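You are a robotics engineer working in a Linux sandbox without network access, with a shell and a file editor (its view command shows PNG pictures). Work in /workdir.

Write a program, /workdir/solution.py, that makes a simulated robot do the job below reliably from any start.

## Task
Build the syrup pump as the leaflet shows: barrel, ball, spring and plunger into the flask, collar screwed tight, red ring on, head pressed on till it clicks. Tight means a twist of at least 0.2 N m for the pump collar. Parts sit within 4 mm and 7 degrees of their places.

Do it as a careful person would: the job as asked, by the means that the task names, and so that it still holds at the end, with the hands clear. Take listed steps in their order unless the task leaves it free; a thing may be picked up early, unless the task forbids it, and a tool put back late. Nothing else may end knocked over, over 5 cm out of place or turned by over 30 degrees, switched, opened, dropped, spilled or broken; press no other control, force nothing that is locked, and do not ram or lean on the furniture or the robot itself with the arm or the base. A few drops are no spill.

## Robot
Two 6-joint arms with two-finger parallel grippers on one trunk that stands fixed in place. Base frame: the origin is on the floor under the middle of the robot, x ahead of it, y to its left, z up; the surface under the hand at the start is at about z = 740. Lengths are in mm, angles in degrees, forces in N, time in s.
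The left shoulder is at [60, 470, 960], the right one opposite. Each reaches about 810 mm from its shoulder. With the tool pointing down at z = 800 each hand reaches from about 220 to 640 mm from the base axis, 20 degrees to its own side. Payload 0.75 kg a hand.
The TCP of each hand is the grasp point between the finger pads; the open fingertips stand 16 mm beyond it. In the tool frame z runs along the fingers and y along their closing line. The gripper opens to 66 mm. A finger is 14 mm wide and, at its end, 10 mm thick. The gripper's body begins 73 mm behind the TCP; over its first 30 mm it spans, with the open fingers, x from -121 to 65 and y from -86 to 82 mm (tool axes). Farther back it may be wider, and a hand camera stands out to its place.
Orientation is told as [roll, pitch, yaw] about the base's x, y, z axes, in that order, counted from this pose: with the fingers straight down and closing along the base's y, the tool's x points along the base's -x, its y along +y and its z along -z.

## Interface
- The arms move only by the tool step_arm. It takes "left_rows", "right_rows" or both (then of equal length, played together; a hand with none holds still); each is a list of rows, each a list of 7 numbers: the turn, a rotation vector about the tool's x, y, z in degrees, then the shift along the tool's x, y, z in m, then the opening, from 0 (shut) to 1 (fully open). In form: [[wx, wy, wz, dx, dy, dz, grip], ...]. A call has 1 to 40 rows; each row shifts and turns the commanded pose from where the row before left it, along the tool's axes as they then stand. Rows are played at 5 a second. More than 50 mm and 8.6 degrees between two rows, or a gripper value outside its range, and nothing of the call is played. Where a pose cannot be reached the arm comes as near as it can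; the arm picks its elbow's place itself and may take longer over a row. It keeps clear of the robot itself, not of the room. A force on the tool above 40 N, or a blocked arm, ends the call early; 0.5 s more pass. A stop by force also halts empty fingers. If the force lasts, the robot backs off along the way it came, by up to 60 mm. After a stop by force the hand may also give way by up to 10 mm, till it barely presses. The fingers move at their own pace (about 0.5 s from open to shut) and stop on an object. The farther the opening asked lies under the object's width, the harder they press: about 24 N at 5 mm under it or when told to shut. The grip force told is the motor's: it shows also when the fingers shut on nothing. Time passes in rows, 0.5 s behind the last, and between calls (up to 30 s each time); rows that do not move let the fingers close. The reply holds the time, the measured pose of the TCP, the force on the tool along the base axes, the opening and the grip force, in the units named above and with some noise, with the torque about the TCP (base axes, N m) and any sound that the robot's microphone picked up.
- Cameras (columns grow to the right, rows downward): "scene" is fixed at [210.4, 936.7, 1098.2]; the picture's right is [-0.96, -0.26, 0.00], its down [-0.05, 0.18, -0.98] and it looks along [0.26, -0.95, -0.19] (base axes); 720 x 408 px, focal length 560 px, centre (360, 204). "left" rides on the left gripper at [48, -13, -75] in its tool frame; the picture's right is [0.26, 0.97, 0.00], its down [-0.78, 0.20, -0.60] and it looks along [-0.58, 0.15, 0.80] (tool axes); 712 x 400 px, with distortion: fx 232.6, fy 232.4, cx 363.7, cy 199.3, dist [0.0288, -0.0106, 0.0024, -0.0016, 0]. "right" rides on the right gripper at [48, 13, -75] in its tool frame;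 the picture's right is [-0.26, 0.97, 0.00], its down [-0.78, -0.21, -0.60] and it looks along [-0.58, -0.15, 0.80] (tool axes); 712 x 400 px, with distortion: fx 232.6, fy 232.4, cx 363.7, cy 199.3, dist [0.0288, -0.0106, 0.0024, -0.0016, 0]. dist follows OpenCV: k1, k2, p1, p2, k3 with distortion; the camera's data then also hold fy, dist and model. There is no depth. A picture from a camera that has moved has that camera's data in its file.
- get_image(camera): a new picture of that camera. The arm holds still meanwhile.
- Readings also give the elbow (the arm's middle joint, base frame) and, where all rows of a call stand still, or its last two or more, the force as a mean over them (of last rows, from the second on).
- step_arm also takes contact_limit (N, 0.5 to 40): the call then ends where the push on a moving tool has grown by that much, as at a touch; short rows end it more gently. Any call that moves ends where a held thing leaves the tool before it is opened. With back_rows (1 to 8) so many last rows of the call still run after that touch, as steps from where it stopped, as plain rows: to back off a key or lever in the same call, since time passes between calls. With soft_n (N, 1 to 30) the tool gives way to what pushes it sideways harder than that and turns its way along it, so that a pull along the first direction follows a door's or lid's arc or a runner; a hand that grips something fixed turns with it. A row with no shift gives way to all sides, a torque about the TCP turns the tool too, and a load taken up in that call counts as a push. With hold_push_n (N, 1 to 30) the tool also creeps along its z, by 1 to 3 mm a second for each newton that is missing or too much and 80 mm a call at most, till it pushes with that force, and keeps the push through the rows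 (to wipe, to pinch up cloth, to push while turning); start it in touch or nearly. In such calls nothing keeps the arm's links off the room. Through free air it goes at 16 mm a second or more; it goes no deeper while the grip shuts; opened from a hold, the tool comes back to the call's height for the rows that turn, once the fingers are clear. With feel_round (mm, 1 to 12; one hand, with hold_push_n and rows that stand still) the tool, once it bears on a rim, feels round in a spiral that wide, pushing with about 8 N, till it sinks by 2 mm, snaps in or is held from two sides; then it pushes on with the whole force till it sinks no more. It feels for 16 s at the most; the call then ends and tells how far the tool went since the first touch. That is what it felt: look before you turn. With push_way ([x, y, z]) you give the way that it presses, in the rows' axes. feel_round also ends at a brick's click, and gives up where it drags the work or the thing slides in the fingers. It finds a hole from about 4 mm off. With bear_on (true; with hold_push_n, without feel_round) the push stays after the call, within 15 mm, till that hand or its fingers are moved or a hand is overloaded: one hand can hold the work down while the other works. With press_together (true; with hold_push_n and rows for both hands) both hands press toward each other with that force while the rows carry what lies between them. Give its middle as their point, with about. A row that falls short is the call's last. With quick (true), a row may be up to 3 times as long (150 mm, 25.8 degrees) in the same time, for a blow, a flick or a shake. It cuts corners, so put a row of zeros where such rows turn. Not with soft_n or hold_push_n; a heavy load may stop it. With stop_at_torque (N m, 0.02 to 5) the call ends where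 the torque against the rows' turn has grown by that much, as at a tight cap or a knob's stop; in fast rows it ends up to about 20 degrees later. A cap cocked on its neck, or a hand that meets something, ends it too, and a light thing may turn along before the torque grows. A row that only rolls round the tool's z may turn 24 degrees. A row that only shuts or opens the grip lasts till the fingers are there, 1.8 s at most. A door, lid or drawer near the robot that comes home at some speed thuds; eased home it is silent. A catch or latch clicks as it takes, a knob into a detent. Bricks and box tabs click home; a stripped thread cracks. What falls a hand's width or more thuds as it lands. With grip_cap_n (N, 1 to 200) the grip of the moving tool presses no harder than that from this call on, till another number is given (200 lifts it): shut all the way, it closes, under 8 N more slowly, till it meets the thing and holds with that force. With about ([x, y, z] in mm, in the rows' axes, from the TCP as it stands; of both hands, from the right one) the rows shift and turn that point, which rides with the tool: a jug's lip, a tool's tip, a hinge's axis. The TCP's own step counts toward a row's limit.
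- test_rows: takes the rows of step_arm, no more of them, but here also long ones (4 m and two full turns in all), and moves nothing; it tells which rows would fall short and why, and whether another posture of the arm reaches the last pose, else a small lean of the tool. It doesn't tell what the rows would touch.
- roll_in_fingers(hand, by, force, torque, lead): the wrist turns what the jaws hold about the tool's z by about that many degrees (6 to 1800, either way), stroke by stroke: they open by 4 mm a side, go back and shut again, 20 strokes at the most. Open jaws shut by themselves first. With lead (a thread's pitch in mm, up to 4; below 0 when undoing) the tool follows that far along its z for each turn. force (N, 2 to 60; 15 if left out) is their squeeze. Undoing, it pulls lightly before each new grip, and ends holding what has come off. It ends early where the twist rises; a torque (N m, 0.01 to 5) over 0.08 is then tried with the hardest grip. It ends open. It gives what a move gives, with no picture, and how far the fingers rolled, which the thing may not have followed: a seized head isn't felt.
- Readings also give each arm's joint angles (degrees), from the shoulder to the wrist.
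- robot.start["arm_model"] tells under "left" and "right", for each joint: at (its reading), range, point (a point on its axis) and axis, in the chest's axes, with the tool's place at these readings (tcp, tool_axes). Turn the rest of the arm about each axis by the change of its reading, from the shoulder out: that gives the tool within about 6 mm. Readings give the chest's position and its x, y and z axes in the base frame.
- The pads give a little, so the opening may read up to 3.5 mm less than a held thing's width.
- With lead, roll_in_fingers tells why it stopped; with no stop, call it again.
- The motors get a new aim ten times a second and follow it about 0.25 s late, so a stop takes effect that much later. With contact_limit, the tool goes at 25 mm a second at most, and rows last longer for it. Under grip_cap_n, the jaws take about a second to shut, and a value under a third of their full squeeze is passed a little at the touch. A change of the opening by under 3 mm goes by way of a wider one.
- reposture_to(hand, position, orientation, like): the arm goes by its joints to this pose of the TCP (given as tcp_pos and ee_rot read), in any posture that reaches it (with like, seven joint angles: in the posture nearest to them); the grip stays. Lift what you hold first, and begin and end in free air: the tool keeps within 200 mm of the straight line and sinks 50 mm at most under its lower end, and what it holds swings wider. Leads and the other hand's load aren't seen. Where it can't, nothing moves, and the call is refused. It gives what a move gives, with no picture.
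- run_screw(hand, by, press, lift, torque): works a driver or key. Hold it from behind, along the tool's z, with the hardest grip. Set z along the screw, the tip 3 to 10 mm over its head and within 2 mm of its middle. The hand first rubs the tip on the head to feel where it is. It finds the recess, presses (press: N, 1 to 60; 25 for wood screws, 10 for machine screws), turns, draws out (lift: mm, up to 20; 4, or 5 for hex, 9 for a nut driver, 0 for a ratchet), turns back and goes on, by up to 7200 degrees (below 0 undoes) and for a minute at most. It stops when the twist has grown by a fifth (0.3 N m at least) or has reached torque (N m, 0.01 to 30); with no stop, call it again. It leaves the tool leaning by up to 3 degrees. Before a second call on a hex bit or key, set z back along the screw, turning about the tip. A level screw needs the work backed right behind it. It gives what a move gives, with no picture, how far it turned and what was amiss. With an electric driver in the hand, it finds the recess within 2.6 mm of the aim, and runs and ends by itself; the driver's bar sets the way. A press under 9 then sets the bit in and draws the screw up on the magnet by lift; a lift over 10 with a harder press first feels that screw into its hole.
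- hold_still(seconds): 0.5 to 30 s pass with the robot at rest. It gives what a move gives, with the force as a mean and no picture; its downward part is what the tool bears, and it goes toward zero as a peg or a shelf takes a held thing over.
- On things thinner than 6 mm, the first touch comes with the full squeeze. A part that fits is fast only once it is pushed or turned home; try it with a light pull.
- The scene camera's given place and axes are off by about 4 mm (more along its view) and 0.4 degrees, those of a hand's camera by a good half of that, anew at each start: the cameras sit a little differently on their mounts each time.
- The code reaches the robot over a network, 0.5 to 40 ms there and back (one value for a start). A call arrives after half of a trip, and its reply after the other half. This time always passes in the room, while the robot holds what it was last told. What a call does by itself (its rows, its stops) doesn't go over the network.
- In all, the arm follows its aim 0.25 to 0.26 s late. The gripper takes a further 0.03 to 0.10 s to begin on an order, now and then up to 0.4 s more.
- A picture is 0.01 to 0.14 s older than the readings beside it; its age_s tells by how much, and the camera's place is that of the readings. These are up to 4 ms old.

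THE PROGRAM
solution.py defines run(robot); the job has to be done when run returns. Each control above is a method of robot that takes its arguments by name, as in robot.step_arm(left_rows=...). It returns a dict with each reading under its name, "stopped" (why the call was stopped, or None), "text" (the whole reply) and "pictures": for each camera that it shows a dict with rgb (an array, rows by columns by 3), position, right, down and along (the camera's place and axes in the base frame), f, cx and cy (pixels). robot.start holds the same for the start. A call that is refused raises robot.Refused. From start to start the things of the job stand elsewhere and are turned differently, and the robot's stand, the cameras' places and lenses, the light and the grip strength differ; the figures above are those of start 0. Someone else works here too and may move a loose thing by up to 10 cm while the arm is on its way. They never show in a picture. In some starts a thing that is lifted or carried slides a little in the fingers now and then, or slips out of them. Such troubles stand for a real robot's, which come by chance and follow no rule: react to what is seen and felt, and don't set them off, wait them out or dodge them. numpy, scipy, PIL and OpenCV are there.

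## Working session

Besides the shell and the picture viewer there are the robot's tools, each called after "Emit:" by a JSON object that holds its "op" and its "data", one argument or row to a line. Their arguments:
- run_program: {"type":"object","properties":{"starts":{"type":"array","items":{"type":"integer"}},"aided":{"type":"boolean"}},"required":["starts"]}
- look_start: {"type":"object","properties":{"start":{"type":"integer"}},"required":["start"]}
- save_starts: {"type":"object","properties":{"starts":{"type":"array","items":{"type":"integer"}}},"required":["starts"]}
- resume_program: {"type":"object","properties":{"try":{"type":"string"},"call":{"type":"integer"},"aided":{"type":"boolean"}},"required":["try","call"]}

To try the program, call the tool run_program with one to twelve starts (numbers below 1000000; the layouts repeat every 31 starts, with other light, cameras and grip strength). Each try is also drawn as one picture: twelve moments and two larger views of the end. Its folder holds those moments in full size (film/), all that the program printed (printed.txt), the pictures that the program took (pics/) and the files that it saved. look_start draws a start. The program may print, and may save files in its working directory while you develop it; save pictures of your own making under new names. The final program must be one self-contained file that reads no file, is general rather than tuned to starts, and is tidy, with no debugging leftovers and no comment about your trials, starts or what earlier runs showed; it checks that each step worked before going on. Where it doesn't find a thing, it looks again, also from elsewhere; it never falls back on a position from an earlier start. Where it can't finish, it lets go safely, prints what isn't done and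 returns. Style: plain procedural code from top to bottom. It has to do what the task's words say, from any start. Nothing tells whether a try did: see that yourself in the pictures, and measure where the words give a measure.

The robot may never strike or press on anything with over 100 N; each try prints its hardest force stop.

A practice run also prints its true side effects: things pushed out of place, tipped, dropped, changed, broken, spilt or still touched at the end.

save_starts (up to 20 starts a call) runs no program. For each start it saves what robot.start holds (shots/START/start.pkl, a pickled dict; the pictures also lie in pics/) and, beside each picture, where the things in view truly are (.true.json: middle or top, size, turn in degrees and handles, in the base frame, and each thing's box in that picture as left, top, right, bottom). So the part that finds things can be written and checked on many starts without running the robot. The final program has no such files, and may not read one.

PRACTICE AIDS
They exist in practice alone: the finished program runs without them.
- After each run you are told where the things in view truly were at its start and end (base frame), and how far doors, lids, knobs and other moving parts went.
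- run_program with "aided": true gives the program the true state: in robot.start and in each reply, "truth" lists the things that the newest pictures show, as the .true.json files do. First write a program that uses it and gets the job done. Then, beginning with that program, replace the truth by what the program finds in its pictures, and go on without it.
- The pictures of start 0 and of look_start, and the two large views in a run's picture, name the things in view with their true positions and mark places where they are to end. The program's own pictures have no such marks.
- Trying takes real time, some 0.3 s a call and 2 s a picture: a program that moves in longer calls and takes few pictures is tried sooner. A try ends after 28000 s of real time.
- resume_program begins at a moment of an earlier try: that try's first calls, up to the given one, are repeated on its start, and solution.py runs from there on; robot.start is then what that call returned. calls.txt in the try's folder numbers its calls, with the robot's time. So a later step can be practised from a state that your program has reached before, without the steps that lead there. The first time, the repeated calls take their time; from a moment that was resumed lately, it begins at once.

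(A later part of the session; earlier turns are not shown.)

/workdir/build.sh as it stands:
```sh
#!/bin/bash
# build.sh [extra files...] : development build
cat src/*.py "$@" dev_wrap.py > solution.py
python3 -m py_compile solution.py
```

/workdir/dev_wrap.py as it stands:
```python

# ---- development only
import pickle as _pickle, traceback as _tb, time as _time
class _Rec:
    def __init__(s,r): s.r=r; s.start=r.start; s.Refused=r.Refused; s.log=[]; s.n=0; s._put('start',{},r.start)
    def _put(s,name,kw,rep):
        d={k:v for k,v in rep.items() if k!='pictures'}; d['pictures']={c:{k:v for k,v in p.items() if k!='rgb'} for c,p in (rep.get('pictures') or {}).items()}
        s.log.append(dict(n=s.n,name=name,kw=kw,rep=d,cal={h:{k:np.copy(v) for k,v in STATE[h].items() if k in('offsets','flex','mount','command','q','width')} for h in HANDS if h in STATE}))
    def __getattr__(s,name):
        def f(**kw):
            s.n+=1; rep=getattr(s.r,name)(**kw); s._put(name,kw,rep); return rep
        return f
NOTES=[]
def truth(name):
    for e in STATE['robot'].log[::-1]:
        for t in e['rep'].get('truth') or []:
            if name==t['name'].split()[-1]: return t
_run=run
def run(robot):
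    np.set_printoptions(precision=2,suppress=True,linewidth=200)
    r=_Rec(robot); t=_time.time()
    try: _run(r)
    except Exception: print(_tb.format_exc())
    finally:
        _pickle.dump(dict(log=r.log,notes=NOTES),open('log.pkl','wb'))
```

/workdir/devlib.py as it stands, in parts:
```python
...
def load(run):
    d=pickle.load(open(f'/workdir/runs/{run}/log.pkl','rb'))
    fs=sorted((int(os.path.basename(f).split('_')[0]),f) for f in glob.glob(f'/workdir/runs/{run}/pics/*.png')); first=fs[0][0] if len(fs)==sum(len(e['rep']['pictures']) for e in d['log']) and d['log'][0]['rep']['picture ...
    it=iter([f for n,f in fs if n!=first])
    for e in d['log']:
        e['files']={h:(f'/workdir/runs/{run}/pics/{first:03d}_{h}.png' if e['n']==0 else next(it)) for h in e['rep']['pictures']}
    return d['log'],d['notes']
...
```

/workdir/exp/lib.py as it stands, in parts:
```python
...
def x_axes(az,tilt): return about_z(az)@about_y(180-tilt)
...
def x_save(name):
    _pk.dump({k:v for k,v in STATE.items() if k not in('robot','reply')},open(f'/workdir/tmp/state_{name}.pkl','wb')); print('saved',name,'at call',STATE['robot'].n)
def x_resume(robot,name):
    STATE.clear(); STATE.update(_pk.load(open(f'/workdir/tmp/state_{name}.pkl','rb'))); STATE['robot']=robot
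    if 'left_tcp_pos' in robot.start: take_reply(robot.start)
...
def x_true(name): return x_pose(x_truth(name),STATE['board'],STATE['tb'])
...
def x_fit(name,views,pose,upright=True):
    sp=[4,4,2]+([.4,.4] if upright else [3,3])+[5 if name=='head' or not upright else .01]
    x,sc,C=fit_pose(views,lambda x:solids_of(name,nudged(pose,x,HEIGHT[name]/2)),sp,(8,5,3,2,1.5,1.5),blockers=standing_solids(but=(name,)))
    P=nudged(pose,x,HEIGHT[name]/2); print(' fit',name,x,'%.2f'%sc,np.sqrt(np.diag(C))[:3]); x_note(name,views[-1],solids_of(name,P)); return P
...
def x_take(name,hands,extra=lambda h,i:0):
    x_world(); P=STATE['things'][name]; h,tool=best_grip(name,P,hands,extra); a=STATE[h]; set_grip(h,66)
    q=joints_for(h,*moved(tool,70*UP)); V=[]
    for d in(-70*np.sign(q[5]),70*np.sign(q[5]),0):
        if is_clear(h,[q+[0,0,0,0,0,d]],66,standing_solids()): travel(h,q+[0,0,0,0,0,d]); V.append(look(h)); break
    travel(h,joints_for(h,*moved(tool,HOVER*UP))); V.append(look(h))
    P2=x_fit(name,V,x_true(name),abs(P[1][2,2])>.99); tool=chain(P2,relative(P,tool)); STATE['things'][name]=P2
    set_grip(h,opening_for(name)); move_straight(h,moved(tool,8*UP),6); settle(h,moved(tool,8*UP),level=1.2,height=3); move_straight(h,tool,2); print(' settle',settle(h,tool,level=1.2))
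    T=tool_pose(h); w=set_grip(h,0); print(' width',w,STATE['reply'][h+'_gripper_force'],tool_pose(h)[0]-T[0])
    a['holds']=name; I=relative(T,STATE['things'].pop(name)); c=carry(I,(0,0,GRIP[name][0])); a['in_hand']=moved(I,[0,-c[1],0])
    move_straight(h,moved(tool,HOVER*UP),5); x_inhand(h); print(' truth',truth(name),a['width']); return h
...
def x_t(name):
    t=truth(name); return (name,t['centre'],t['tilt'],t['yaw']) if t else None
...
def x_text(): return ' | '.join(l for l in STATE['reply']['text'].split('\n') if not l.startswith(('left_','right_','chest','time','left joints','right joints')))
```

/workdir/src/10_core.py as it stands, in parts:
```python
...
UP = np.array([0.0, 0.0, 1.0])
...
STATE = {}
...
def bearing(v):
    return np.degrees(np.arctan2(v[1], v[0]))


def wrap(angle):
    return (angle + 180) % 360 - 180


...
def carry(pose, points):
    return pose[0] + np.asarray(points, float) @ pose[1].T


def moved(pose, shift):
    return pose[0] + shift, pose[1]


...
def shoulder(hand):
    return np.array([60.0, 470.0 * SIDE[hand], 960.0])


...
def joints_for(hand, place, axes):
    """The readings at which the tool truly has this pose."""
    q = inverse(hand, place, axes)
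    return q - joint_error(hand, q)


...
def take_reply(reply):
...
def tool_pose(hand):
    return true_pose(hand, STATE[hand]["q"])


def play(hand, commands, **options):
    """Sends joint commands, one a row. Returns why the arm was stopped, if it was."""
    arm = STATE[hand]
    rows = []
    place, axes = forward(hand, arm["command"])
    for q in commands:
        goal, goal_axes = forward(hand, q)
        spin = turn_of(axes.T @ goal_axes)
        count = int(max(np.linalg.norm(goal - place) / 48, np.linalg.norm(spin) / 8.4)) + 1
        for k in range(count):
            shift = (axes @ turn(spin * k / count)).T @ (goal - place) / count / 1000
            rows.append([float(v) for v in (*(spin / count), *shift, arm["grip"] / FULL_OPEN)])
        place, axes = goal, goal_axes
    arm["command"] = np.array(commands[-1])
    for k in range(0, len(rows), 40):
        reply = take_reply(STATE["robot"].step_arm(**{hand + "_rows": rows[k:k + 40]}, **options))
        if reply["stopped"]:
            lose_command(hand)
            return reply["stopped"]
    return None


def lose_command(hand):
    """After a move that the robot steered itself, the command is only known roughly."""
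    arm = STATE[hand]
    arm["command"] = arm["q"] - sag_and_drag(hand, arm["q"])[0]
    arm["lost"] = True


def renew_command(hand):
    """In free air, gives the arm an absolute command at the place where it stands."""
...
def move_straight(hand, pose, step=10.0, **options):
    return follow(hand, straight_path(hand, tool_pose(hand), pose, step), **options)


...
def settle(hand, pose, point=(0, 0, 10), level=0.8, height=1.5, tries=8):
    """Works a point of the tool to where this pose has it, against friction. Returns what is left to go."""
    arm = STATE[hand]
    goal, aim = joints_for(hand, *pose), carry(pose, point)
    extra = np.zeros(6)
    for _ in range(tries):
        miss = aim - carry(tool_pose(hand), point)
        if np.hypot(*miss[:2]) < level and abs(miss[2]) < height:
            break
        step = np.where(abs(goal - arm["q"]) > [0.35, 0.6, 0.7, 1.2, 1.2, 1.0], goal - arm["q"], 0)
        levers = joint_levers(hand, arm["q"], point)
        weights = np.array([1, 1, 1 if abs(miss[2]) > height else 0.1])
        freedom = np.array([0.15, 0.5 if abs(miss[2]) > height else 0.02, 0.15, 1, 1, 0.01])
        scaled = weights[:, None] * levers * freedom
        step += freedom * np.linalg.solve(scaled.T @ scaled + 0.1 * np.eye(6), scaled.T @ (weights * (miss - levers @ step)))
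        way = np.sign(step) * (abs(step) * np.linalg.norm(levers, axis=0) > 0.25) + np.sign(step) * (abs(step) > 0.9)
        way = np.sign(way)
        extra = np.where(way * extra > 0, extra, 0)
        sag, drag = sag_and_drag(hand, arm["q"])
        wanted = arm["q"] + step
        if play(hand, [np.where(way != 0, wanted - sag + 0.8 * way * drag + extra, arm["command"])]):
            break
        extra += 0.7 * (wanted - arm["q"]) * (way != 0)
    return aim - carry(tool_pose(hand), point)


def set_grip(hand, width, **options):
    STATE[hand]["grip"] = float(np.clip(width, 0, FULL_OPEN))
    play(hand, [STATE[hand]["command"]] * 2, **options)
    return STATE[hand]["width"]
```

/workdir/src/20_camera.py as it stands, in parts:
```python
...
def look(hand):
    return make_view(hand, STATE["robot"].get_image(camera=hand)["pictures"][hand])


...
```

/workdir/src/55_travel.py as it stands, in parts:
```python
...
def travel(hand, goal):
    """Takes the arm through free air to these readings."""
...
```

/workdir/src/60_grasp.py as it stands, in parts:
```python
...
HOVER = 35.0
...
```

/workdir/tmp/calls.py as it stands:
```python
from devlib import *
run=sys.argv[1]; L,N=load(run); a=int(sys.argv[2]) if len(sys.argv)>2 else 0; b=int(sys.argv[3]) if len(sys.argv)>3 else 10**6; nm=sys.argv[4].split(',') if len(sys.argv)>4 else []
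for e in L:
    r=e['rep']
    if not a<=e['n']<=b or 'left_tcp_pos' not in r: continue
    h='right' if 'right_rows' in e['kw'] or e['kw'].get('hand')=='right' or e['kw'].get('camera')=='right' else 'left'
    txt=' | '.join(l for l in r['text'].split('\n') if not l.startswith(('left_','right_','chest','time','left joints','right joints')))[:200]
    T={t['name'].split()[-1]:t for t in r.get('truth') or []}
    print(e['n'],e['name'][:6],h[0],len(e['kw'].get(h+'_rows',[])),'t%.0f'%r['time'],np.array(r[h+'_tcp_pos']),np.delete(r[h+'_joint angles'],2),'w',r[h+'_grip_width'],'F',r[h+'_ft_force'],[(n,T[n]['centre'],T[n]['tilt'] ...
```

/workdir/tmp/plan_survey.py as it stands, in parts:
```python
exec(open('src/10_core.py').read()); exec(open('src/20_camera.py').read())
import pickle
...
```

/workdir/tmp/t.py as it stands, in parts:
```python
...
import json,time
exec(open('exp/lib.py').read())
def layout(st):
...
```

View /workdir/runs/013_start13/film.png

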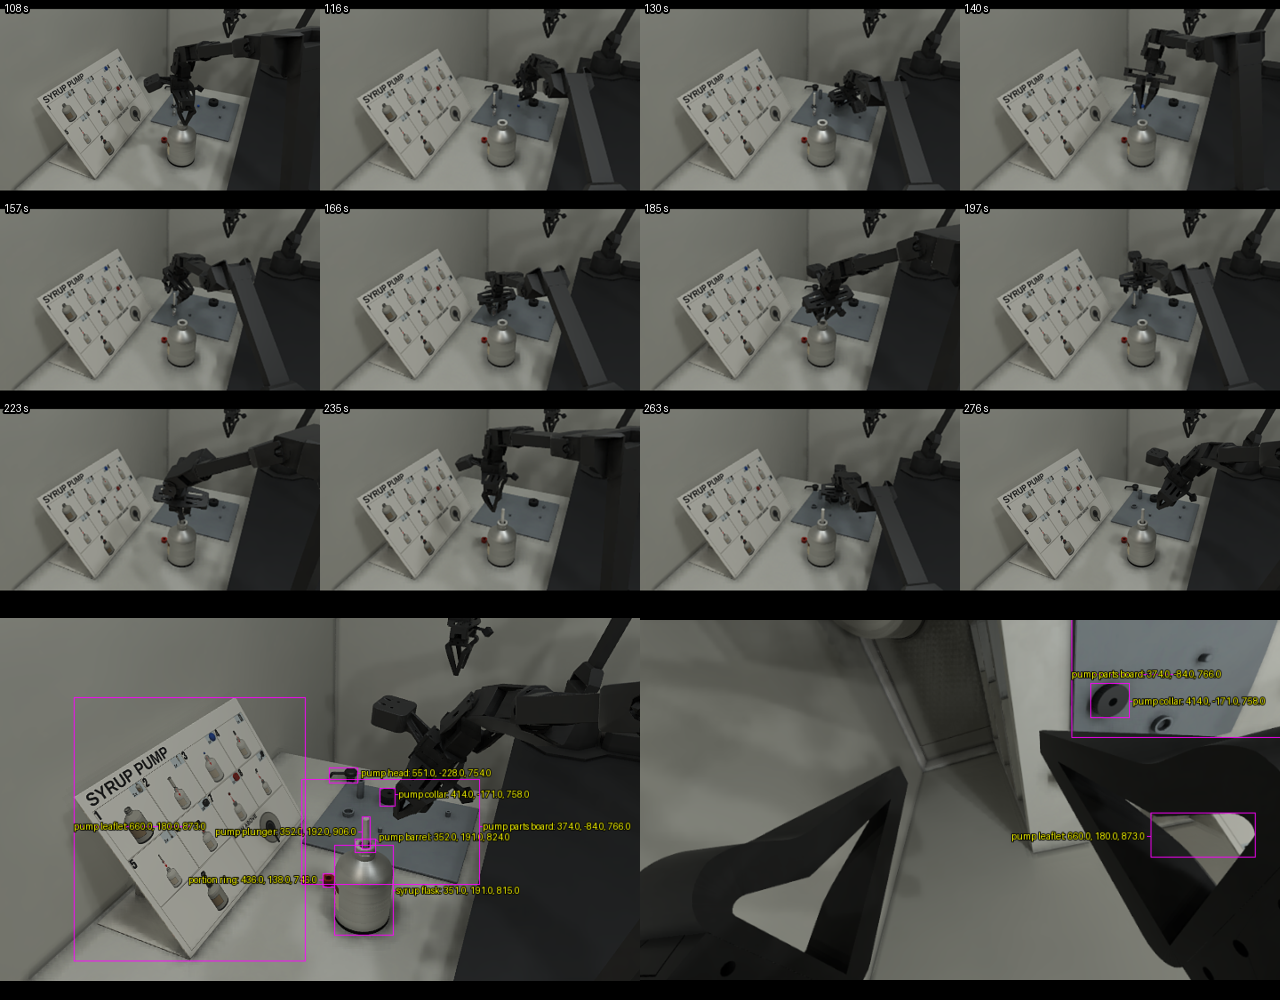

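```bash
cd /workdir && python3 - <<'E'
s=open('src/10_core.py').read()
s=s.replace("""        if reply["stopped"]:
            lose_command(hand)
            return reply["stopped"]
""","""        if reply["stopped"] or "out of reach" in reply["text"]:
            lose_command(hand)
            return reply["stopped"] or "out of reach"
""")
s=s.replace("""        extra += 0.7 * (wanted - arm["q"]) * (way != 0)
""","""        extra = np.clip(extra + 0.7 * (wanted - arm["q"]) * (way != 0), -0.6, 0.6)
""")
s=s.replace("""        if np.hypot(*miss[:2]) < level and abs(miss[2]) < height:
            break""","""        if np.hypot(*miss[:2]) < level and abs(miss[2]) < height or np.linalg.norm(miss) > 12:
            break""")
open('src/10_core.py','w').write(s)
s=open('exp/lib.py').read()
s=s.replace("""    travel(h,joints_for(h,*moved(tool,HOVER*UP))); V.append(look(h))
""","""    travel(h,joints_for(h,*moved(tool,HOVER*UP))); V.append(look(h))
    if np.linalg.norm(x_true(name)[0]-P[0])>8: print(' moved!'); return x_take(name,hands,extra)
""")
open('exp/lib.py','w').write(s)
E
./build.sh exp/lib.py exp/e6.py
```

```text
(no output)
```

Emit:
{"op": "resume_program", "data": {
  "try": "012_start13",
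  "call": 181,
  "aided": true
}}

```text
start 13: the program ran to its end; ended at 292 s after 46 calls; force stops 0; side effects: none; picture: runs/014_start13/film.png
truly, at the start (base frame, mm): syrup flask middle [351.0, 191.0, 815.0], turned 98.0 degrees; pump barrel middle [508.0, 83.0, 752.0], turned -135.0 degrees; valve ball middle [381.0, -123.0, 754.0], turned -63.0 degrees; pump spring middle [459.0, -25.0, 763.0], turned -12.0 degrees; pump plunger middle [480.0, -80.0, 785.0], turned -90.0 degrees; portion ring middle [436.0, 138.0, 746.0], turned -73.0 degrees; pump collar middle [325.0, -171.0, 758.0], turned 26.0 degrees; pump head middle [551.0, -228.0, 754.0], turned 113.0 degrees; pump parts board middle [375.0, -85.0, 766.0], turned -90.0 degrees; pump leaflet middle [660.0, 180.0, 873.0], turned -90.0 degrees
truly, at the end (base frame, mm): syrup flask middle [351.0, 191.0, 815.0], turned 98.0 degrees; pump plunger middle [351.0, 192.0, 906.0], turned -123.0 degrees; portion ring middle [436.0, 138.0, 746.0], turned -73.0 degrees; pump collar middle [351.0, 191.0, 894.0], turned -21.0 degrees; pump head middle [551.0, -228.0, 754.0], turned 113.0 degrees; pump leaflet middle [660.0, 180.0, 873.0], turned -90.0 degrees; pump parts board middle [374.0, -84.0, 766.0], turned -90.0 degrees
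 mouth [-0.8   0.06 -0.52] 0.36 [0.13 0.16 0.86]
 stem [ 1.11  0.02  0.02 -0.34  0.07] 0.40 [0.17 0.21 0.64 0.21 0.18] top-mouth [ 1.21  0.46 50.02]
 moved!
 fit collar [ 0.91 -1.48 -1.13  0.09 -0.14 -0.  ] 0.69 [0.22 0.25 0.27]
 settle [0.48 0.4  1.3 ]
 width 41.8 33.0 [ 1.45 -0.86  2.65]
 inhand collar [ 0.14  0.08  0.17  0.08  0.23 -0.06] 0.78 [0.15 0.13 0.22 0.62 0.19 0.83] grip pt [ 2.48  0.08 10.47] lean -35.2
 truth {'name': 'pump collar', 'centre': [391.0, -147.0, 793.0], 'size': [43.0, 43.0, 20.0], 'yaw': 10.0, 'tilt': 0, 'foot_top_z': [783.0, 803.0]} 41.8
 q [ 28.41   0.16 113.91  38.72  55.45 -82.21]
 inhand collar [ 0.15 -0.01 -0.   -0.01 -0.02  0.01] 0.77 [0.16 0.13 0.24 0.62 0.27 0.83] grip pt [ 2.63  0.07 10.47] lean -35.2
 peeks 0.59 0.62 25 [32.91 19.    0.  ] [-32.91 -19.     0.  ]
 mouth [ 1.26 -0.44  1.08] 0.53 [0.12 0.24 0.33]
 stem [-0.47  0.12  0.35 -0.48 -0.85] 0.52 [0.2  0.31 0.28 0.33 0.21] top-mouth [-0.36  1.21 50.36]
 settle [-0.2   0.35  0.94]
 on [ 0.61 -0.31  2.15] [0.5, 0.2, 2.4] ('plunger', [352.0, 192.0, 906.0], 1, -123.0)
 settle [-0.06  0.15  0.64]
 down [ 0.3   0.87 -2.  ] [-1.8, 2.2, 9.2] 
('collar', [351.0, 191.0, 895.0], 0, -21.0) ('flask', [351.0, 191.0, 815.0], 0, 98.0)

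('collar', [351.0, 191.0, 894.0], 0, -21.0) ('plunger', [351.0, 192.0, 906.0], 1, -123.0) ('flask', [351.0, 191.0, 815.0], 0, 98.0)
saved s13e at call 46
```

```bash
cd /workdir && cat > exp/e7.py <<'E'
def run(robot):
    x_resume(robot,'s13e'); h='left'; a=STATE[h]
    top=carry(STATE['things']['barrel'],(0,0,138)); C=STATE['things']['collar']=(top-[0,0,9],np.eye(3)); V=[]
    az0=bearing(top-shoulder(h))
    for az in(az0+80,az0):
        travel(h,joints_for(h,top+[0,0,65],x_axes(az,0))); V.append(look(h))
    C=x_fit('collar',V,C); print(C[0]-top,a['q'])
    tool=(C[0]+[0,0,20],x_axes(az0,0)); move_straight(h,moved(tool,8*UP),6); move_straight(h,tool,2); print(settle(h,tool,level=.6))
    for k in range(4):
        r=take_reply(robot.roll_in_fingers(hand=h,by=720,force=15,torque=0.3,lead=4)); print(x_text(),r['left_torque'],tool_pose(h)[0]-tool[0],a['q'],a['width']); look(h); print(x_t('collar'),x_t('flask'),x_t('plunger'))
        if 'twist' in r['text'] or 'torque' in x_text(): break
    lose_command(h); x_save('s13f')
E
./build.sh exp/lib.py exp/e7.py; tail -1 runs/014_start13/calls.txt
```

```text
227 291.8 s get_image
```

Emit:
{"op": "resume_program", "data": {
  "try": "014_start13",
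  "call": 227,
  "aided": true
}}

```text
start 13: the program ran to its end; ended at 459 s after 22 calls; force stops 0; side effects: pump plunger is still touched; pump collar is still touched; picture: runs/015_start13/film.png
truly, at the start (base frame, mm): syrup flask middle [351.0, 191.0, 815.0], turned 98.0 degrees; pump barrel middle [508.0, 83.0, 752.0], turned -135.0 degrees; valve ball middle [381.0, -123.0, 754.0], turned -63.0 degrees; pump spring middle [459.0, -25.0, 763.0], turned -12.0 degrees; pump plunger middle [480.0, -80.0, 785.0], turned -90.0 degrees; portion ring middle [436.0, 138.0, 746.0], turned -73.0 degrees; pump collar middle [325.0, -171.0, 758.0], turned 26.0 degrees; pump head middle [551.0, -228.0, 754.0], turned 113.0 degrees; pump parts board middle [375.0, -85.0, 766.0], turned -90.0 degrees; pump leaflet middle [660.0, 180.0, 873.0], turned -90.0 degrees
truly, at the end (base frame, mm): syrup flask middle [359.0, 196.0, 815.0], turned 45.0 degrees; pump plunger middle [359.0, 197.0, 906.0], turned 156.0 degrees; portion ring middle [436.0, 138.0, 746.0], turned -73.0 degrees; pump collar middle [359.0, 196.0, 886.0], turned -138.0 degrees; pump head middle [551.0, -228.0, 754.0], turned 113.0 degrees; pump parts board middle [374.0, -84.0, 766.0], turned -90.0 degrees; pump leaflet middle [660.0, 180.0, 873.0], turned -90.0 degrees
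 fit collar [-0.73  0.35 -0.21  0.03 -0.17  0.  ] 0.73 [0.23 0.22 0.36]
[-0.7   0.35 -9.21] [44.12 10.41 96.08 -0.15 71.91  1.57]
[ 1.52 -0.14  0.32]
fingers rolled: 511.0 | strokes: 8 [0.0, 0.05, 0.15] [-1.89 -0.47 -9.53] [  44.4    14.02  104.74    0.16   58.46 -145.21] 66.0
('collar', [347.0, 190.0, 890.0], 0, -169.0) ('flask', [347.0, 190.0, 815.0], 0, 86.0) ('plunger', [347.0, 190.0, 906.0], 1, -132.0)
fingers rolled: 370.0 | strokes: 3 | stopped: the grip shut on nothing [0.08, 0.08, -0.05] [-12.94 -14.85 -12.18] [ 46.98  15.25 103.45   0.19  59.6  -88.81] 0.0
('collar', [359.0, 196.0, 886.0], 0, -138.0) ('flask', [359.0, 196.0, 815.0], 0, 45.0) ('plunger', [359.0, 197.0, 906.0], 3, 153.0)
fingers rolled: 0.0 | strokes: 0 | stopped: the jaws are shut, and hold nothing [0.02, 0.05, -0.01] [-12.94 -14.75 -12.28] [ 46.97  15.24 103.48   0.19  59.57 -88.82] 0.0
('collar', [359.0, 196.0, 886.0], 0, -138.0) ('flask', [359.0, 196.0, 815.0], 0, 45.0) ('plunger', [359.0, 197.0, 906.0], 3, 154.0)
fingers rolled: 0.0 | strokes: 0 | stopped: the jaws are shut, and hold nothing [0.02, 0.07, 0.0] [-12.94 -14.66 -12.38] [ 46.96  15.24 103.51   0.19  59.55 -88.83] 0.0
('collar', [359.0, 196.0, 886.0], 0, -138.0) ('flask', [359.0, 196.0, 815.0], 0, 45.0) ('plunger', [359.0, 197.0, 906.0], 3, 156.0)
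saved s13f at call 22
```

View /workdir/runs/015_start13/film.png

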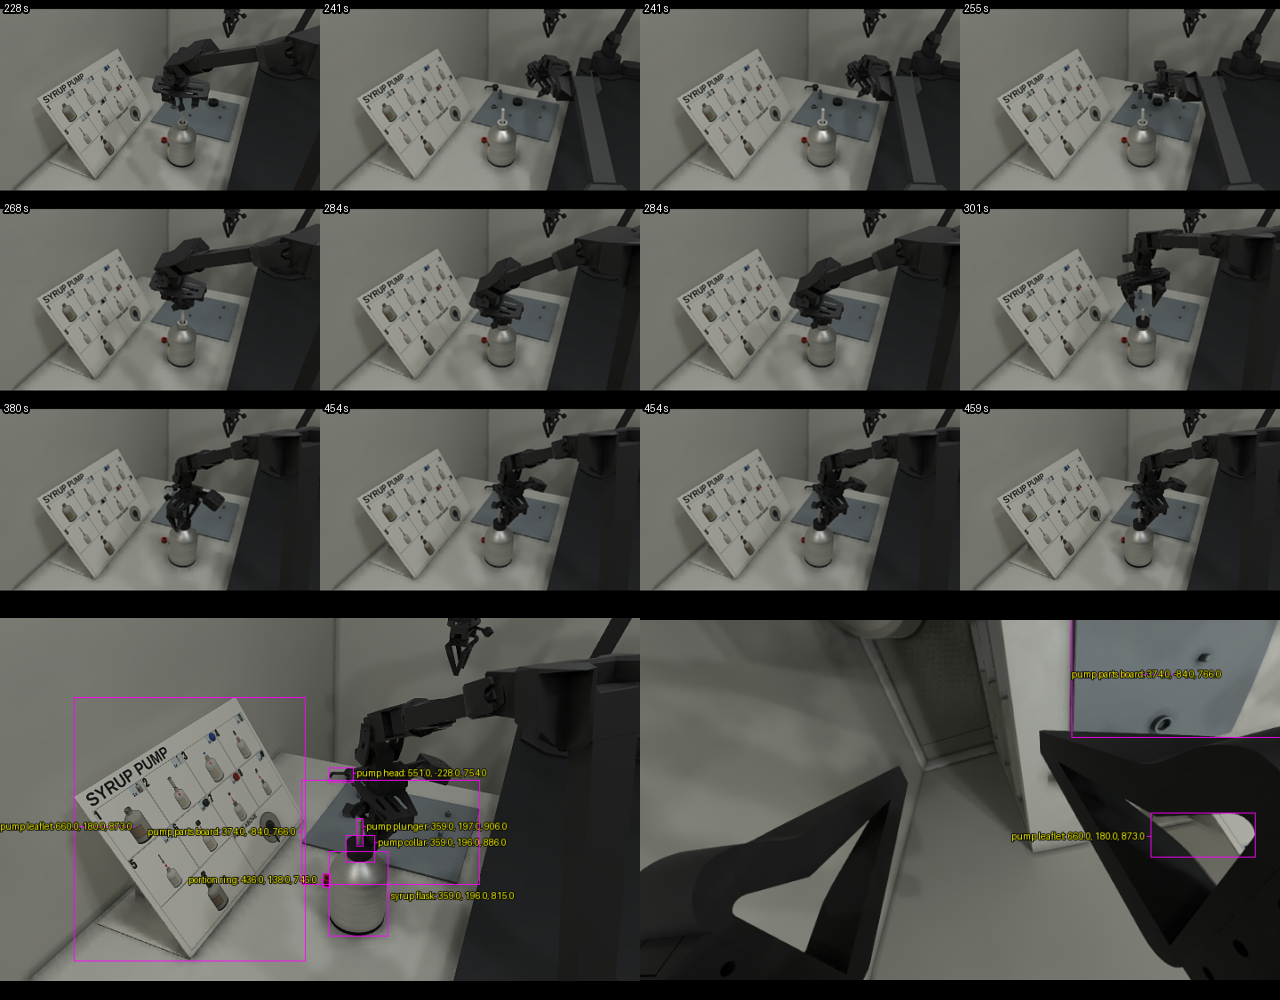

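```bash
cd /workdir && ./py tmp/calls.py 015_start13 5 22 collar,flask; tail -24 runs/015_start13/calls.txt; python3 -c "
import pickle
L=pickle.load(open('runs/015_start13/log.pkl','rb'))['log']
for e in L:
    if e['name']=='roll_in_fingers': print(e['rep']['text']); print(list(e['rep'].keys())); break
"
```

```text
5 step_a l 9 t304 [351.1 189.5 907.2] [ 44.2  14.  101.7  -0.6  63.4   1.6] w 65.6 F [0.6, -0.3, 1.3] [('collar', [351.0, 191.0, 894.0], 0), ('flask', [351.0, 191.0, 815.0], 0)] 
6 step_a l 3 t305 [350.8 189.6 899.5] [ 44.2  14.6 102.3  -0.5  62.2   1.6] w 65.6 F [0.8, -0.3, 2.8] [('collar', [351.0, 191.0, 894.0], 0), ('flask', [351.0, 191.0, 815.0], 0)] 
7 step_a l 1 t306 [348.5 188.7 899.5] [ 44.2  14.5 102.5   0.1  62.2   1.6] w 65.6 F [2.4, -0.8, -1.7] [('collar', [351.0, 191.0, 894.0], 0), ('flask', [351.0, 191.0, 815.0], 0)] 
8 step_a l 1 t306 [351.3 188.  902.6] [ 44.2  14.1 102.5  -0.3  61.6   1.5] w 65.6 F [2.0, -3.5, -1.9] [('collar', [351.0, 191.0, 894.0], 0), ('flask', [351.0, 191.0, 815.0], 0)] 
9 step_a l 1 t307 [349.2 188.4 902.6] [ 44.2  14.1 102.5   0.1  62.1   1.5] w 65.6 F [2.7, -1.6, -1.9] [('collar', [351.0, 191.0, 894.0], 0), ('flask', [351.0, 191.0, 815.0], 0)] 
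10 step_a l 1 t308 [351.  186.6 903.8] [ 44.2  13.9 102.5   0.1  61.5   1.5] w 65.6 F [2.2, -1.8, -1.2] [('collar', [351.0, 191.0, 894.0], 0), ('flask', [351.0, 191.0, 815.0], 0)] 
11 step_a l 1 t309 [348.8 188.5 903.5] [ 44.2  13.9 102.6   0.1  62.1   1.6] w 65.6 F [0.9, -1.1, -0.4] [('collar', [351.0, 191.0, 894.0], 0), ('flask', [351.0, 191.0, 815.0], 0)] 
12 step_a l 1 t309 [351.9 187.3 903.8] [ 44.2  13.8 102.6  -0.3  61.1   1.6] w 65.6 F [3.2, -3.8, -0.7] [('collar', [351.0, 191.0, 894.0], 0), ('flask', [351.0, 191.0, 815.0], 0)] 
13 step_a l 1 t310 [349.2 188.5 899.4] [ 44.2  14.4 102.7   0.   61.8   1.5] w 65.6 F [-1.8, 1.7, -0.6] [('collar', [351.0, 191.0, 894.0], 0), ('flask', [351.0, 191.0, 815.0], 0)] 
14 step_a l 1 t311 [348.3 188.1 902. ] [ 44.3  14.  102.6   0.1  62.    1.6] w 65.6 F [1.8, -0.9, -1.7] [('collar', [351.0, 191.0, 894.0], 0), ('flask', [351.0, 191.0, 815.0], 0)] 
15 roll_i l 0 t380 [347.7 187.6 892.7] [  44.4   14.   104.8    0.2   58.4 -145.2] w 66.0 F [2.3, -1.9, -1.0] [('collar', [347.0, 190.0, 890.0], 0), ('flask', [347.0, 190.0, 815.0], 0)] fingers rolled: 511.0 | strokes: 8
17 roll_i l 0 t454 [336.2 173.2 890. ] [ 47.   15.3 103.4   0.1  59.6 -88.8] w 0.0 F [0.3, -2.8, 2.1] [('collar', [359.0, 196.0, 886.0], 0), ('flask', [359.0, 196.0, 815.0], 0)] fingers rolled: 370.0 | strokes: 3 | stopped: the grip shut on nothing
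19 roll_i l 0 t456 [336.2 173.3 889.9] [ 47.   15.3 103.5   0.1  59.6 -88.8] w 0.0 F [0.5, -2.3, 1.6] [('collar', [359.0, 196.0, 886.0], 0), ('flask', [359.0, 196.0, 815.0], 0)] fingers rolled: 0.0 | strokes: 0 | stopped: the jaws are shut, and hold nothing
21 roll_i l 0 t459 [336.2 173.4 889.8] [ 47.   15.3 103.5   0.1  59.5 -88.8] w 0.0 F [-0.2, -1.2, 0.5] [('collar', [359.0, 196.0, 886.0], 0), ('flask', [359.0, 196.0, 815.0], 0)] fingers rolled: 0.0 | strokes: 0 | stopped: the jaws are shut, and hold nothing
226 291.2 s step_arm
227 291.2 s get_image
228 297.5 s step_arm
229 297.6 s get_image
230 301.1 s step_arm
231 301.1 s get_image
232 303.6 s step_arm
233 304.7 s step_arm
234 305.5 s step_arm
235 306.2 s step_arm
236 307.0 s step_arm
237 307.9 s step_arm
238 308.7 s step_arm
239 309.4 s step_arm
240 310.3 s step_arm
241 311.0 s step_arm
242 379.9 s roll_in_fingers
243 379.9 s get_image
244 454.4 s roll_in_fingers
245 454.4 s get_image
246 456.5 s roll_in_fingers
247 456.5 s get_image
248 458.6 s roll_in_fingers
249 458.6 s get_image
time: 379.9
left_tcp_pos: [347.7, 187.6, 892.7]
left_ee_rot: [1.7, 2.2, 170.5]
left_ft_force: [2.3, -1.9, -1.0]
left_mean force: [1.8, -2.1, 0.2]
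left_torque: [0.0, 0.05, 0.15]
left_grip_width: 66.0
left_gripper_force: 0.1
left_joint angles: [44.4, 14.0, 0.0, 104.8, 0.2, 58.4, -145.2]
left_elbow: [152.7, 379.0, 1240.8]
right_tcp_pos: [331.3, -384.4, 1016.1]
right_ee_rot: [-0.6, 0.8, -0.7]
right_ft_force: [-0.7, 0.4, 0.9]
right_mean force: [0.09, 0.02, 0.19]
right_torque: [0.01, -0.03, 0.03]
right_grip_width: 65.8
right_gripper_force: 0.2
right_joint angles: [17.7, -12.8, 0.0, 112.4, -0.3, 81.4, 18.4]
right_elbow: [52.7, -474.0, 1266.9]
chest position: [-0.1, -0.1, 960.0]
chest axes: [[1.0, 0.0, 0.0], [0.0, 1.0, 0.0], [0.0, 0.0, 1.0]]
fingers rolled: 511.0
strokes: 8
['stopped', 'text', 'time', 'left_tcp_pos', 'left_ee_rot', 'left_ft_force', 'left_mean force', 'left_torque', 'left_grip_width', 'left_gripper_force', 'left_joint angles', 'left_elbow', 'right_tcp_pos', 'right_ee_rot', 'right_ft_force', 'right_mean force', 'right_torque', 'right_grip_width', 'right_gripper_force', 'right_joint angles', 'right_elbow', 'chest position', 'chest axes', 'fingers rolled', 'strokes', 'truth', 'pictures']
```

```bash
cd /workdir && cat > exp/e8.py <<'E'
def x_row(h):
    r=STATE['reply']; a=STATE[h]
    print('  q5 %.1f lag %.2f'%(a['q'][5],a['q'][5]-a['command'][5]),'T',r[h+'_torque'][2],'F',r[h+'_ft_force'],'w',a['width'],'z %.1f'%tool_pose(h)[0][2],x_t('collar')[1:],x_t('flask')[1:],x_text())
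def run(robot):
    x_resume(robot,'s13e'); h='left'; a=STATE[h]
    top=carry(STATE['things']['barrel'],(0,0,138)); C=STATE['things']['collar']=(top+[-.7,.35,-9.2],np.eye(3)); lose_command(h); renew_command(h)
    az0=bearing(top-shoulder(h)); tool=(C[0]+[0,0,21],x_axes(az0,0)); move_straight(h,moved(tool,12*UP),4); move_straight(h,tool,2); print(tool_pose(h)[0]-tool[0])
    def roll(to,**o):
        c=a['command']; n=int(abs(to-c[5])/8)+1
        return play(h,[np.r_[c[:5],c[5]+(to-c[5])*(k+1)/n] for k in range(n)],**o)
    for stroke in range(4):
        roll(155); x_row(h); set_grip(h,0); x_row(h)
        for to in (range(115,-150,-40) if stroke<2 else range(135,-150,-20)):
            roll(to); x_row(h)
            if abs(wrap(truth('flask')['yaw']-98))>45: break
        set_grip(h,60)
        if abs(wrap(truth('flask')['yaw']-98))>45: break
        move_straight(h,moved(tool_pose(h),-2.5*UP),2)
    x_save('s13f')
E
./build.sh exp/lib.py exp/e8.py
```

```text
(no output)
```

Emit:
{"op": "resume_program", "data": {
  "try": "015_start13",
  "call": 232,
  "aided": true
}}

```text
start 13: the program ran to its end; ended at 370 s after 35 calls; force stops 0; side effects: none; picture: runs/016_start13/film.png
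truly, at the start (base frame, mm): syrup flask middle [351.0, 191.0, 815.0], turned 98.0 degrees; pump barrel middle [508.0, 83.0, 752.0], turned -135.0 degrees; valve ball middle [381.0, -123.0, 754.0], turned -63.0 degrees; pump spring middle [459.0, -25.0, 763.0], turned -12.0 degrees; pump plunger middle [480.0, -80.0, 785.0], turned -90.0 degrees; portion ring middle [436.0, 138.0, 746.0], turned -73.0 degrees; pump collar middle [325.0, -171.0, 758.0], turned 26.0 degrees; pump head middle [551.0, -228.0, 754.0], turned 113.0 degrees; pump parts board middle [375.0, -85.0, 766.0], turned -90.0 degrees; pump leaflet middle [660.0, 180.0, 873.0], turned -90.0 degrees
truly, at the end (base frame, mm): syrup flask middle [352.0, 189.0, 815.0], turned 35.0 degrees; pump plunger middle [352.0, 189.0, 906.0], turned 165.0 degrees; portion ring middle [436.0, 138.0, 746.0], turned -73.0 degrees; pump collar middle [352.0, 189.0, 887.0], turned 1.0 degrees; pump head middle [551.0, -228.0, 754.0], turned 113.0 degrees; pump leaflet middle [660.0, 180.0, 873.0], turned -90.0 degrees; pump parts board middle [374.0, -84.0, 766.0], turned -90.0 degrees
00.0) ([350.0, 195.0, 816.0], 1, 91.0) 
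  q5 -124.5 lag 0.54 T 0.11 F [-0.8, 1.9, -0.7] w 41.8 z 898.4 ([351.0, 194.0, 892.0], 1, 61.0) ([350.0, 195.0, 816.0], 1, 89.0) 
  q5 154.6 lag -0.39 T -0.04 F [-1.5, 0.8, 0.8] w 59.7 z 891.6 ([349.0, 196.0, 892.0], 0, 61.0) ([349.0, 196.0, 815.0], 0, 89.0) 
  q5 155.0 lag 0.04 T 0.05 F [-0.5, 2.0, 0.1] w 42.3 z 891.5 ([349.0, 196.0, 892.0], 0, 61.0) ([349.0, 196.0, 815.0], 0, 89.0) 
  q5 115.7 lag 0.73 T 0.11 F [-1.3, 1.3, 1.4] w 42.3 z 891.2 ([350.0, 196.0, 891.0], 0, 21.0) ([349.0, 196.0, 815.0], 0, 88.0) 
  q5 75.6 lag 0.59 T 0.06 F [-1.2, 1.5, -0.4] w 42.3 z 890.6 ([350.0, 196.0, 891.0], 0, -20.0) ([350.0, 197.0, 815.0], 0, 87.0) 
  q5 36.0 lag 0.95 T 0.12 F [1.2, 0.4, 0.4] w 42.3 z 890.1 ([349.0, 197.0, 890.0], 0, -60.0) ([349.0, 197.0, 815.0], 0, 87.0) 
  q5 -4.7 lag 0.31 T 0.11 F [-1.3, 0.7, -0.3] w 42.1 z 890.1 ([349.0, 197.0, 890.0], 0, -101.0) ([349.0, 197.0, 815.0], 0, 87.0) 
  q5 -44.8 lag 0.25 T 0.13 F [0.5, 1.2, -1.1] w 41.8 z 890.1 ([349.0, 198.0, 889.0], 0, -141.0) ([349.0, 197.0, 815.0], 0, 87.0) 
  q5 -84.7 lag 0.34 T 0.05 F [1.3, -0.9, -0.8] w 41.8 z 889.7 ([350.0, 197.0, 889.0], 1, 179.0) ([349.0, 197.0, 815.0], 1, 87.0) 
  q5 -124.4 lag 0.65 T 0.09 F [0.5, -0.3, 0.5] w 41.8 z 889.3 ([349.0, 197.0, 889.0], 0, 139.0) ([349.0, 197.0, 815.0], 0, 86.0) 
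  q5 154.5 lag -0.51 T -0.07 F [0.8, 1.0, 0.5] w 60.2 z 882.0 ([349.0, 198.0, 888.0], 0, 139.0) ([349.0, 198.0, 815.0], 0, 86.0) 
  q5 154.5 lag -0.46 T 0.02 F [0.6, -0.4, 5.2] w 42.1 z 885.2 ([350.0, 198.0, 889.0], 0, 140.0) ([350.0, 198.0, 815.0], 0, 86.0) 
  q5 135.8 lag 0.83 T 0.29 F [0.0, 4.2, 7.1] w 41.6 z 885.7 ([353.0, 201.0, 889.0], 1, 121.0) ([352.0, 202.0, 816.0], 1, 80.0) 
  q5 115.6 lag 0.59 T 0.16 F [0.9, 3.6, 3.6] w 41.6 z 886.2 ([356.0, 204.0, 889.0], 1, 101.0) ([354.0, 205.0, 816.0], 1, 74.0) 
  q5 95.9 lag 0.89 T 0.33 F [3.6, 0.9, 1.2] w 41.6 z 886.1 ([357.0, 203.0, 889.0], 2, 82.0) ([357.0, 205.0, 816.0], 2, 68.0) 
  q5 75.3 lag 0.31 T 0.18 F [0.9, 3.2, 2.5] w 41.7 z 886.1 ([355.0, 202.0, 889.0], 2, 61.0) ([354.0, 204.0, 816.0], 2, 68.0) 
  q5 55.2 lag 0.22 T 0.04 F [3.6, 1.0, 3.5] w 41.7 z 886.0 ([354.0, 202.0, 889.0], 2, 41.0) ([355.0, 204.0, 816.0], 2, 67.0) 
  q5 35.5 lag 0.55 T 0.25 F [4.6, -1.5, 3.3] w 41.4 z 886.7 ([354.0, 199.0, 889.0], 2, 22.0) ([356.0, 199.0, 817.0], 2, 55.0) 
  q5 15.5 lag 0.49 T 0.2 F [2.8, -5.4, 2.5] w 41.5 z 886.3 ([348.0, 192.0, 889.0], 2, 1.0) ([350.0, 190.0, 817.0], 2, 35.0) 
saved s13f at call 35
```

```bash
cd /workdir && head -12 runs/016_start13/printed.txt;  ./py tmp/calls.py 016_start13 0 35 | cut -c1-140
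```

```text
[-0.2   0.33 -1.3 ]
  q5 154.3 lag -0.69 T -0.08 F [0.9, -0.6, 1.4] w 65.5 z 900.8 ([351.0, 191.0, 894.0], 0, -21.0) ([351.0, 191.0, 815.0], 0, 98.0) 
  q5 154.9 lag -0.07 T -0.02 F [3.0, -1.6, 3.0] w 42.2 z 900.6 ([351.0, 191.0, 894.0], 0, -20.0) ([351.0, 191.0, 815.0], 0, 98.0) 
  q5 115.4 lag 0.39 T 0.1 F [1.0, 0.7, 0.4] w 42.2 z 900.1 ([350.0, 192.0, 894.0], 0, -60.0) ([350.0, 192.0, 815.0], 0, 97.0) 
  q5 75.6 lag 0.56 T 0.04 F [-0.7, -0.1, -0.7] w 42.2 z 899.6 ([350.0, 193.0, 894.0], 0, -100.0) ([350.0, 193.0, 815.0], 0, 96.0) 
  q5 35.6 lag 0.62 T 0.09 F [0.8, -0.6, 0.0] w 42.2 z 898.9 ([349.0, 193.0, 893.0], 0, -140.0) ([349.0, 193.0, 815.0], 0, 94.0) 
  q5 -4.5 lag 0.54 T 0.1 F [0.4, -0.5, -0.4] w 41.8 z 898.7 ([349.0, 194.0, 893.0], 0, -180.0) ([349.0, 194.0, 815.0], 0, 93.0) 
  q5 -44.5 lag 0.52 T 0.1 F [0.8, -1.1, 0.8] w 41.8 z 898.6 ([350.0, 194.0, 893.0], 1, 140.0) ([349.0, 194.0, 816.0], 1, 93.0) 
  q5 -84.5 lag 0.52 T 0.11 F [0.4, -0.9, 0.5] w 41.8 z 898.5 ([351.0, 194.0, 893.0], 1, 100.0) ([350.0, 195.0, 816.0], 1, 91.0) 
  q5 -124.5 lag 0.54 T 0.11 F [-0.8, 1.9, -0.7] w 41.8 z 898.4 ([351.0, 194.0, 892.0], 1, 61.0) ([350.0, 195.0, 816.0], 1, 89.0) 
  q5 154.6 lag -0.39 T -0.04 F [-1.5, 0.8, 0.8] w 59.7 z 891.6 ([349.0, 196.0, 892.0], 0, 61.0) ([349.0, 196.0, 815.0], 0, 89.0) 
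  q5 155.0 lag 0.04 T 0.05 F [-0.5, 2.0, 0.1] w 42.3 z 891.5 ([349.0, 196.0, 892.0], 0, 61.0) ([349.0, 196.0, 815.0], 0, 89.0) 
0 start l 0 t304 [351.3 189.8 907. ] [ 44.1  14.  101.6  -0.6  63.4   1.6] w 65.5 F [0.3, 0.5, 2.2]  
1 repost l 0 t304 [350.8 190.3 907. ] [ 44.1  14.  101.6  -0.6  63.6   1.6] w 65.5 F [0.2, -0.5, -0.2]  
2 step_a l 3 t306 [350.  187.8 917.5] [ 44.3  13.3 100.5  -0.2  65.3   1.6] w 65.5 F [0.4, 0.3, -2.8]  
3 step_a l 8 t308 [349.6 188.2 902. ] [ 44.3  14.5 102.   -0.2  62.7   1.6] w 65.5 F [-0.2, -0.5, 1.9]  
4 step_a l 20 t312 [348.7 188.6 899.2] [ 44.3  14.7 102.3  -0.1  62.3 154.2] w 65.5 F [0.9, -0.6, 1.4]  
5 step_a l 2 t313 [349.4 189.1 899. ] [ 44.3  14.7 102.3  -0.3  62.3 154.9] w 42.2 F [3.0, -1.6, 3.0]  
6 step_a l 6 t315 [349.6 189.4 898.6] [ 44.3  14.8 102.4  -0.4  62.2 115.4] w 42.2 F [1.0, 0.7, 0.4]  
7 step_a l 6 t317 [350.1 189.8 898.1] [ 44.2  14.8 102.4  -0.4  62.2  75.4] w 42.2 F [-0.7, -0.1, -0.7]  
8 step_a l 6 t319 [348.9 189.4 897.5] [ 44.3  14.8 102.4  -0.4  62.2  35.6] w 42.2 F [0.8, -0.6, 0.0]  
9 step_a l 6 t320 [348.7 189.6 897.3] [ 44.3  14.8 102.5  -0.4  62.3  -4.6] w 41.8 F [0.4, -0.5, -0.4]  
10 step_a l 6 t322 [348.8 189.6 897.2] [ 44.3  14.8 102.5  -0.5  62.2 -44.5] w 41.8 F [0.8, -1.1, 0.8]  
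11 step_a l 6 t324 [348.6 189.7 897. ] [ 44.3  14.9 102.5  -0.5  62.2 -84.5] w 41.8 F [0.4, -0.9, 0.5]  
12 step_a l 6 t326 [348.4 190.3 896.8] [  44.3   14.9  102.5   -0.5   62.3 -124.4] w 41.8 F [-0.8, 1.9, -0.7]  
13 step_a l 2 t327 [348.1 190.7 896.8] [  44.3   14.9  102.5   -0.6   62.5 -124.6] w 59.7 F [-1.0, 0.5, -1.4]  
14 step_a l 2 t328 [347.7 191.1 892.8] [  44.3   15.3  102.7   -0.5   62.2 -124.6] w 59.7 F [-0.6, 0.0, 1.3]  
15 step_a l 35 t335 [346.  192.7 889.9] [ 44.3  15.5 103.1  -0.5  62.1 154.5] w 59.7 F [-1.5, 0.8, 0.8]  
16 step_a l 2 t337 [347.6 193.2 889.8] [ 44.2  15.5 103.   -0.5  62.  155. ] w 42.3 F [-0.5, 2.0, 0.1]  
17 step_a l 6 t339 [348.4 193.2 889.5] [ 44.1  15.6 103.1  -0.7  61.8 115.6] w 42.3 F [-1.3, 1.3, 1.4]  
18 step_a l 6 t341 [348.5 193.1 889. ] [ 44.1  15.6 103.   -0.7  61.7  75.5] w 42.3 F [-1.2, 1.5, -0.4]  
19 step_a l 6 t342 [348.  193.7 888.5] [ 44.1  15.7 103.1  -0.6  61.9  35.8] w 42.3 F [1.2, 0.4, 0.4]  
20 step_a l 6 t344 [347.9 193.6 888.5] [ 44.1  15.7 103.1  -0.6  61.9  -4.8] w 42.1 F [-1.3, 0.7, -0.3]  
21 step_a l 6 t346 [348.1 193.6 888.5] [ 44.2  15.7 103.1  -0.8  61.9 -44.8] w 41.8 F [0.5, 1.2, -1.1]  
22 step_a l 6 t348 [348.2 193.2 888.1] [ 44.2  15.7 103.1  -0.8  61.6 -84.7] w 41.8 F [1.3, -0.9, -0.8]  
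23 step_a l 6 t349 [347.5 193.6 887.6] [  44.1   15.8  103.2   -0.6   61.7 -124.3] w 41.8 F [0.5, -0.3, 0.5]  
24 step_a l 2 t350 [347.3 193.8 887.6] [  44.2   15.8  103.2   -0.6   61.8 -124.8] w 60.2 F [-0.3, 0.5, 0.6]  
25 step_a l 2 t352 [347.1 193.8 883.7] [  44.2   16.1  103.6   -0.6   61.1 -125. ] w 60.2 F [0.3, -0.2, 1.8]  
26 step_a l 35 t359 [345.7 195.6 880.2] [ 44.2  16.4 103.8  -0.7  61.2 154.4] w 60.2 F [0.8, 1.0, 0.5]  
27 step_a l 2 t361 [348.6 195.7 883.4] [ 43.9  16.1 103.6  -0.9  61.1 154.5] w 42.1 F [0.6, -0.4, 5.2]  
28 step_a l 3 t362 [351.4 199.3 884. ] [ 43.5  16.  103.6  -1.4  61.2 135.7] w 41.6 F [0.0, 4.2, 7.1]  
29 step_a l 3 t363 [354.8 201.3 884.5] [ 43.   16.  103.5  -1.5  61.1 115.5] w 41.6 F [0.9, 3.6, 3.6]  
30 step_a l 3 t364 [356.4 200.2 884.5] [ 43.   16.  103.4  -1.5  60.7  95.8] w 41.6 F [3.6, 0.9, 1.2]  
31 step_a l 3 t365 [354.5 199.  884.5] [ 43.1  16.1 103.4  -1.   60.9  75.2] w 41.7 F [0.9, 3.2, 2.5]  
32 step_a l 3 t366 [354.6 198.6 884.4] [ 43.1  16.1 103.4  -1.   60.9  55.2] w 41.7 F [3.6, 1.0, 3.5]  
33 step_a l 3 t368 [353.6 195.2 885.1] [ 43.3  16.1 103.3  -0.5  60.6  35.5] w 41.4 F [4.6, -1.5, 3.3]  
34 step_a l 3 t369 [347.8 188.1 884.8] [ 44.4  16.1 103.2   0.1  60.4  15.4] w 41.5 F [2.8, -5.4, 2.5]  
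35 step_a l 2 t370 [347.3 188.4 884.9] [ 44.4  16.1 103.2   0.   60.6  15.2] w 59.6 F [-2.3, 1.7, -1.5]  
```

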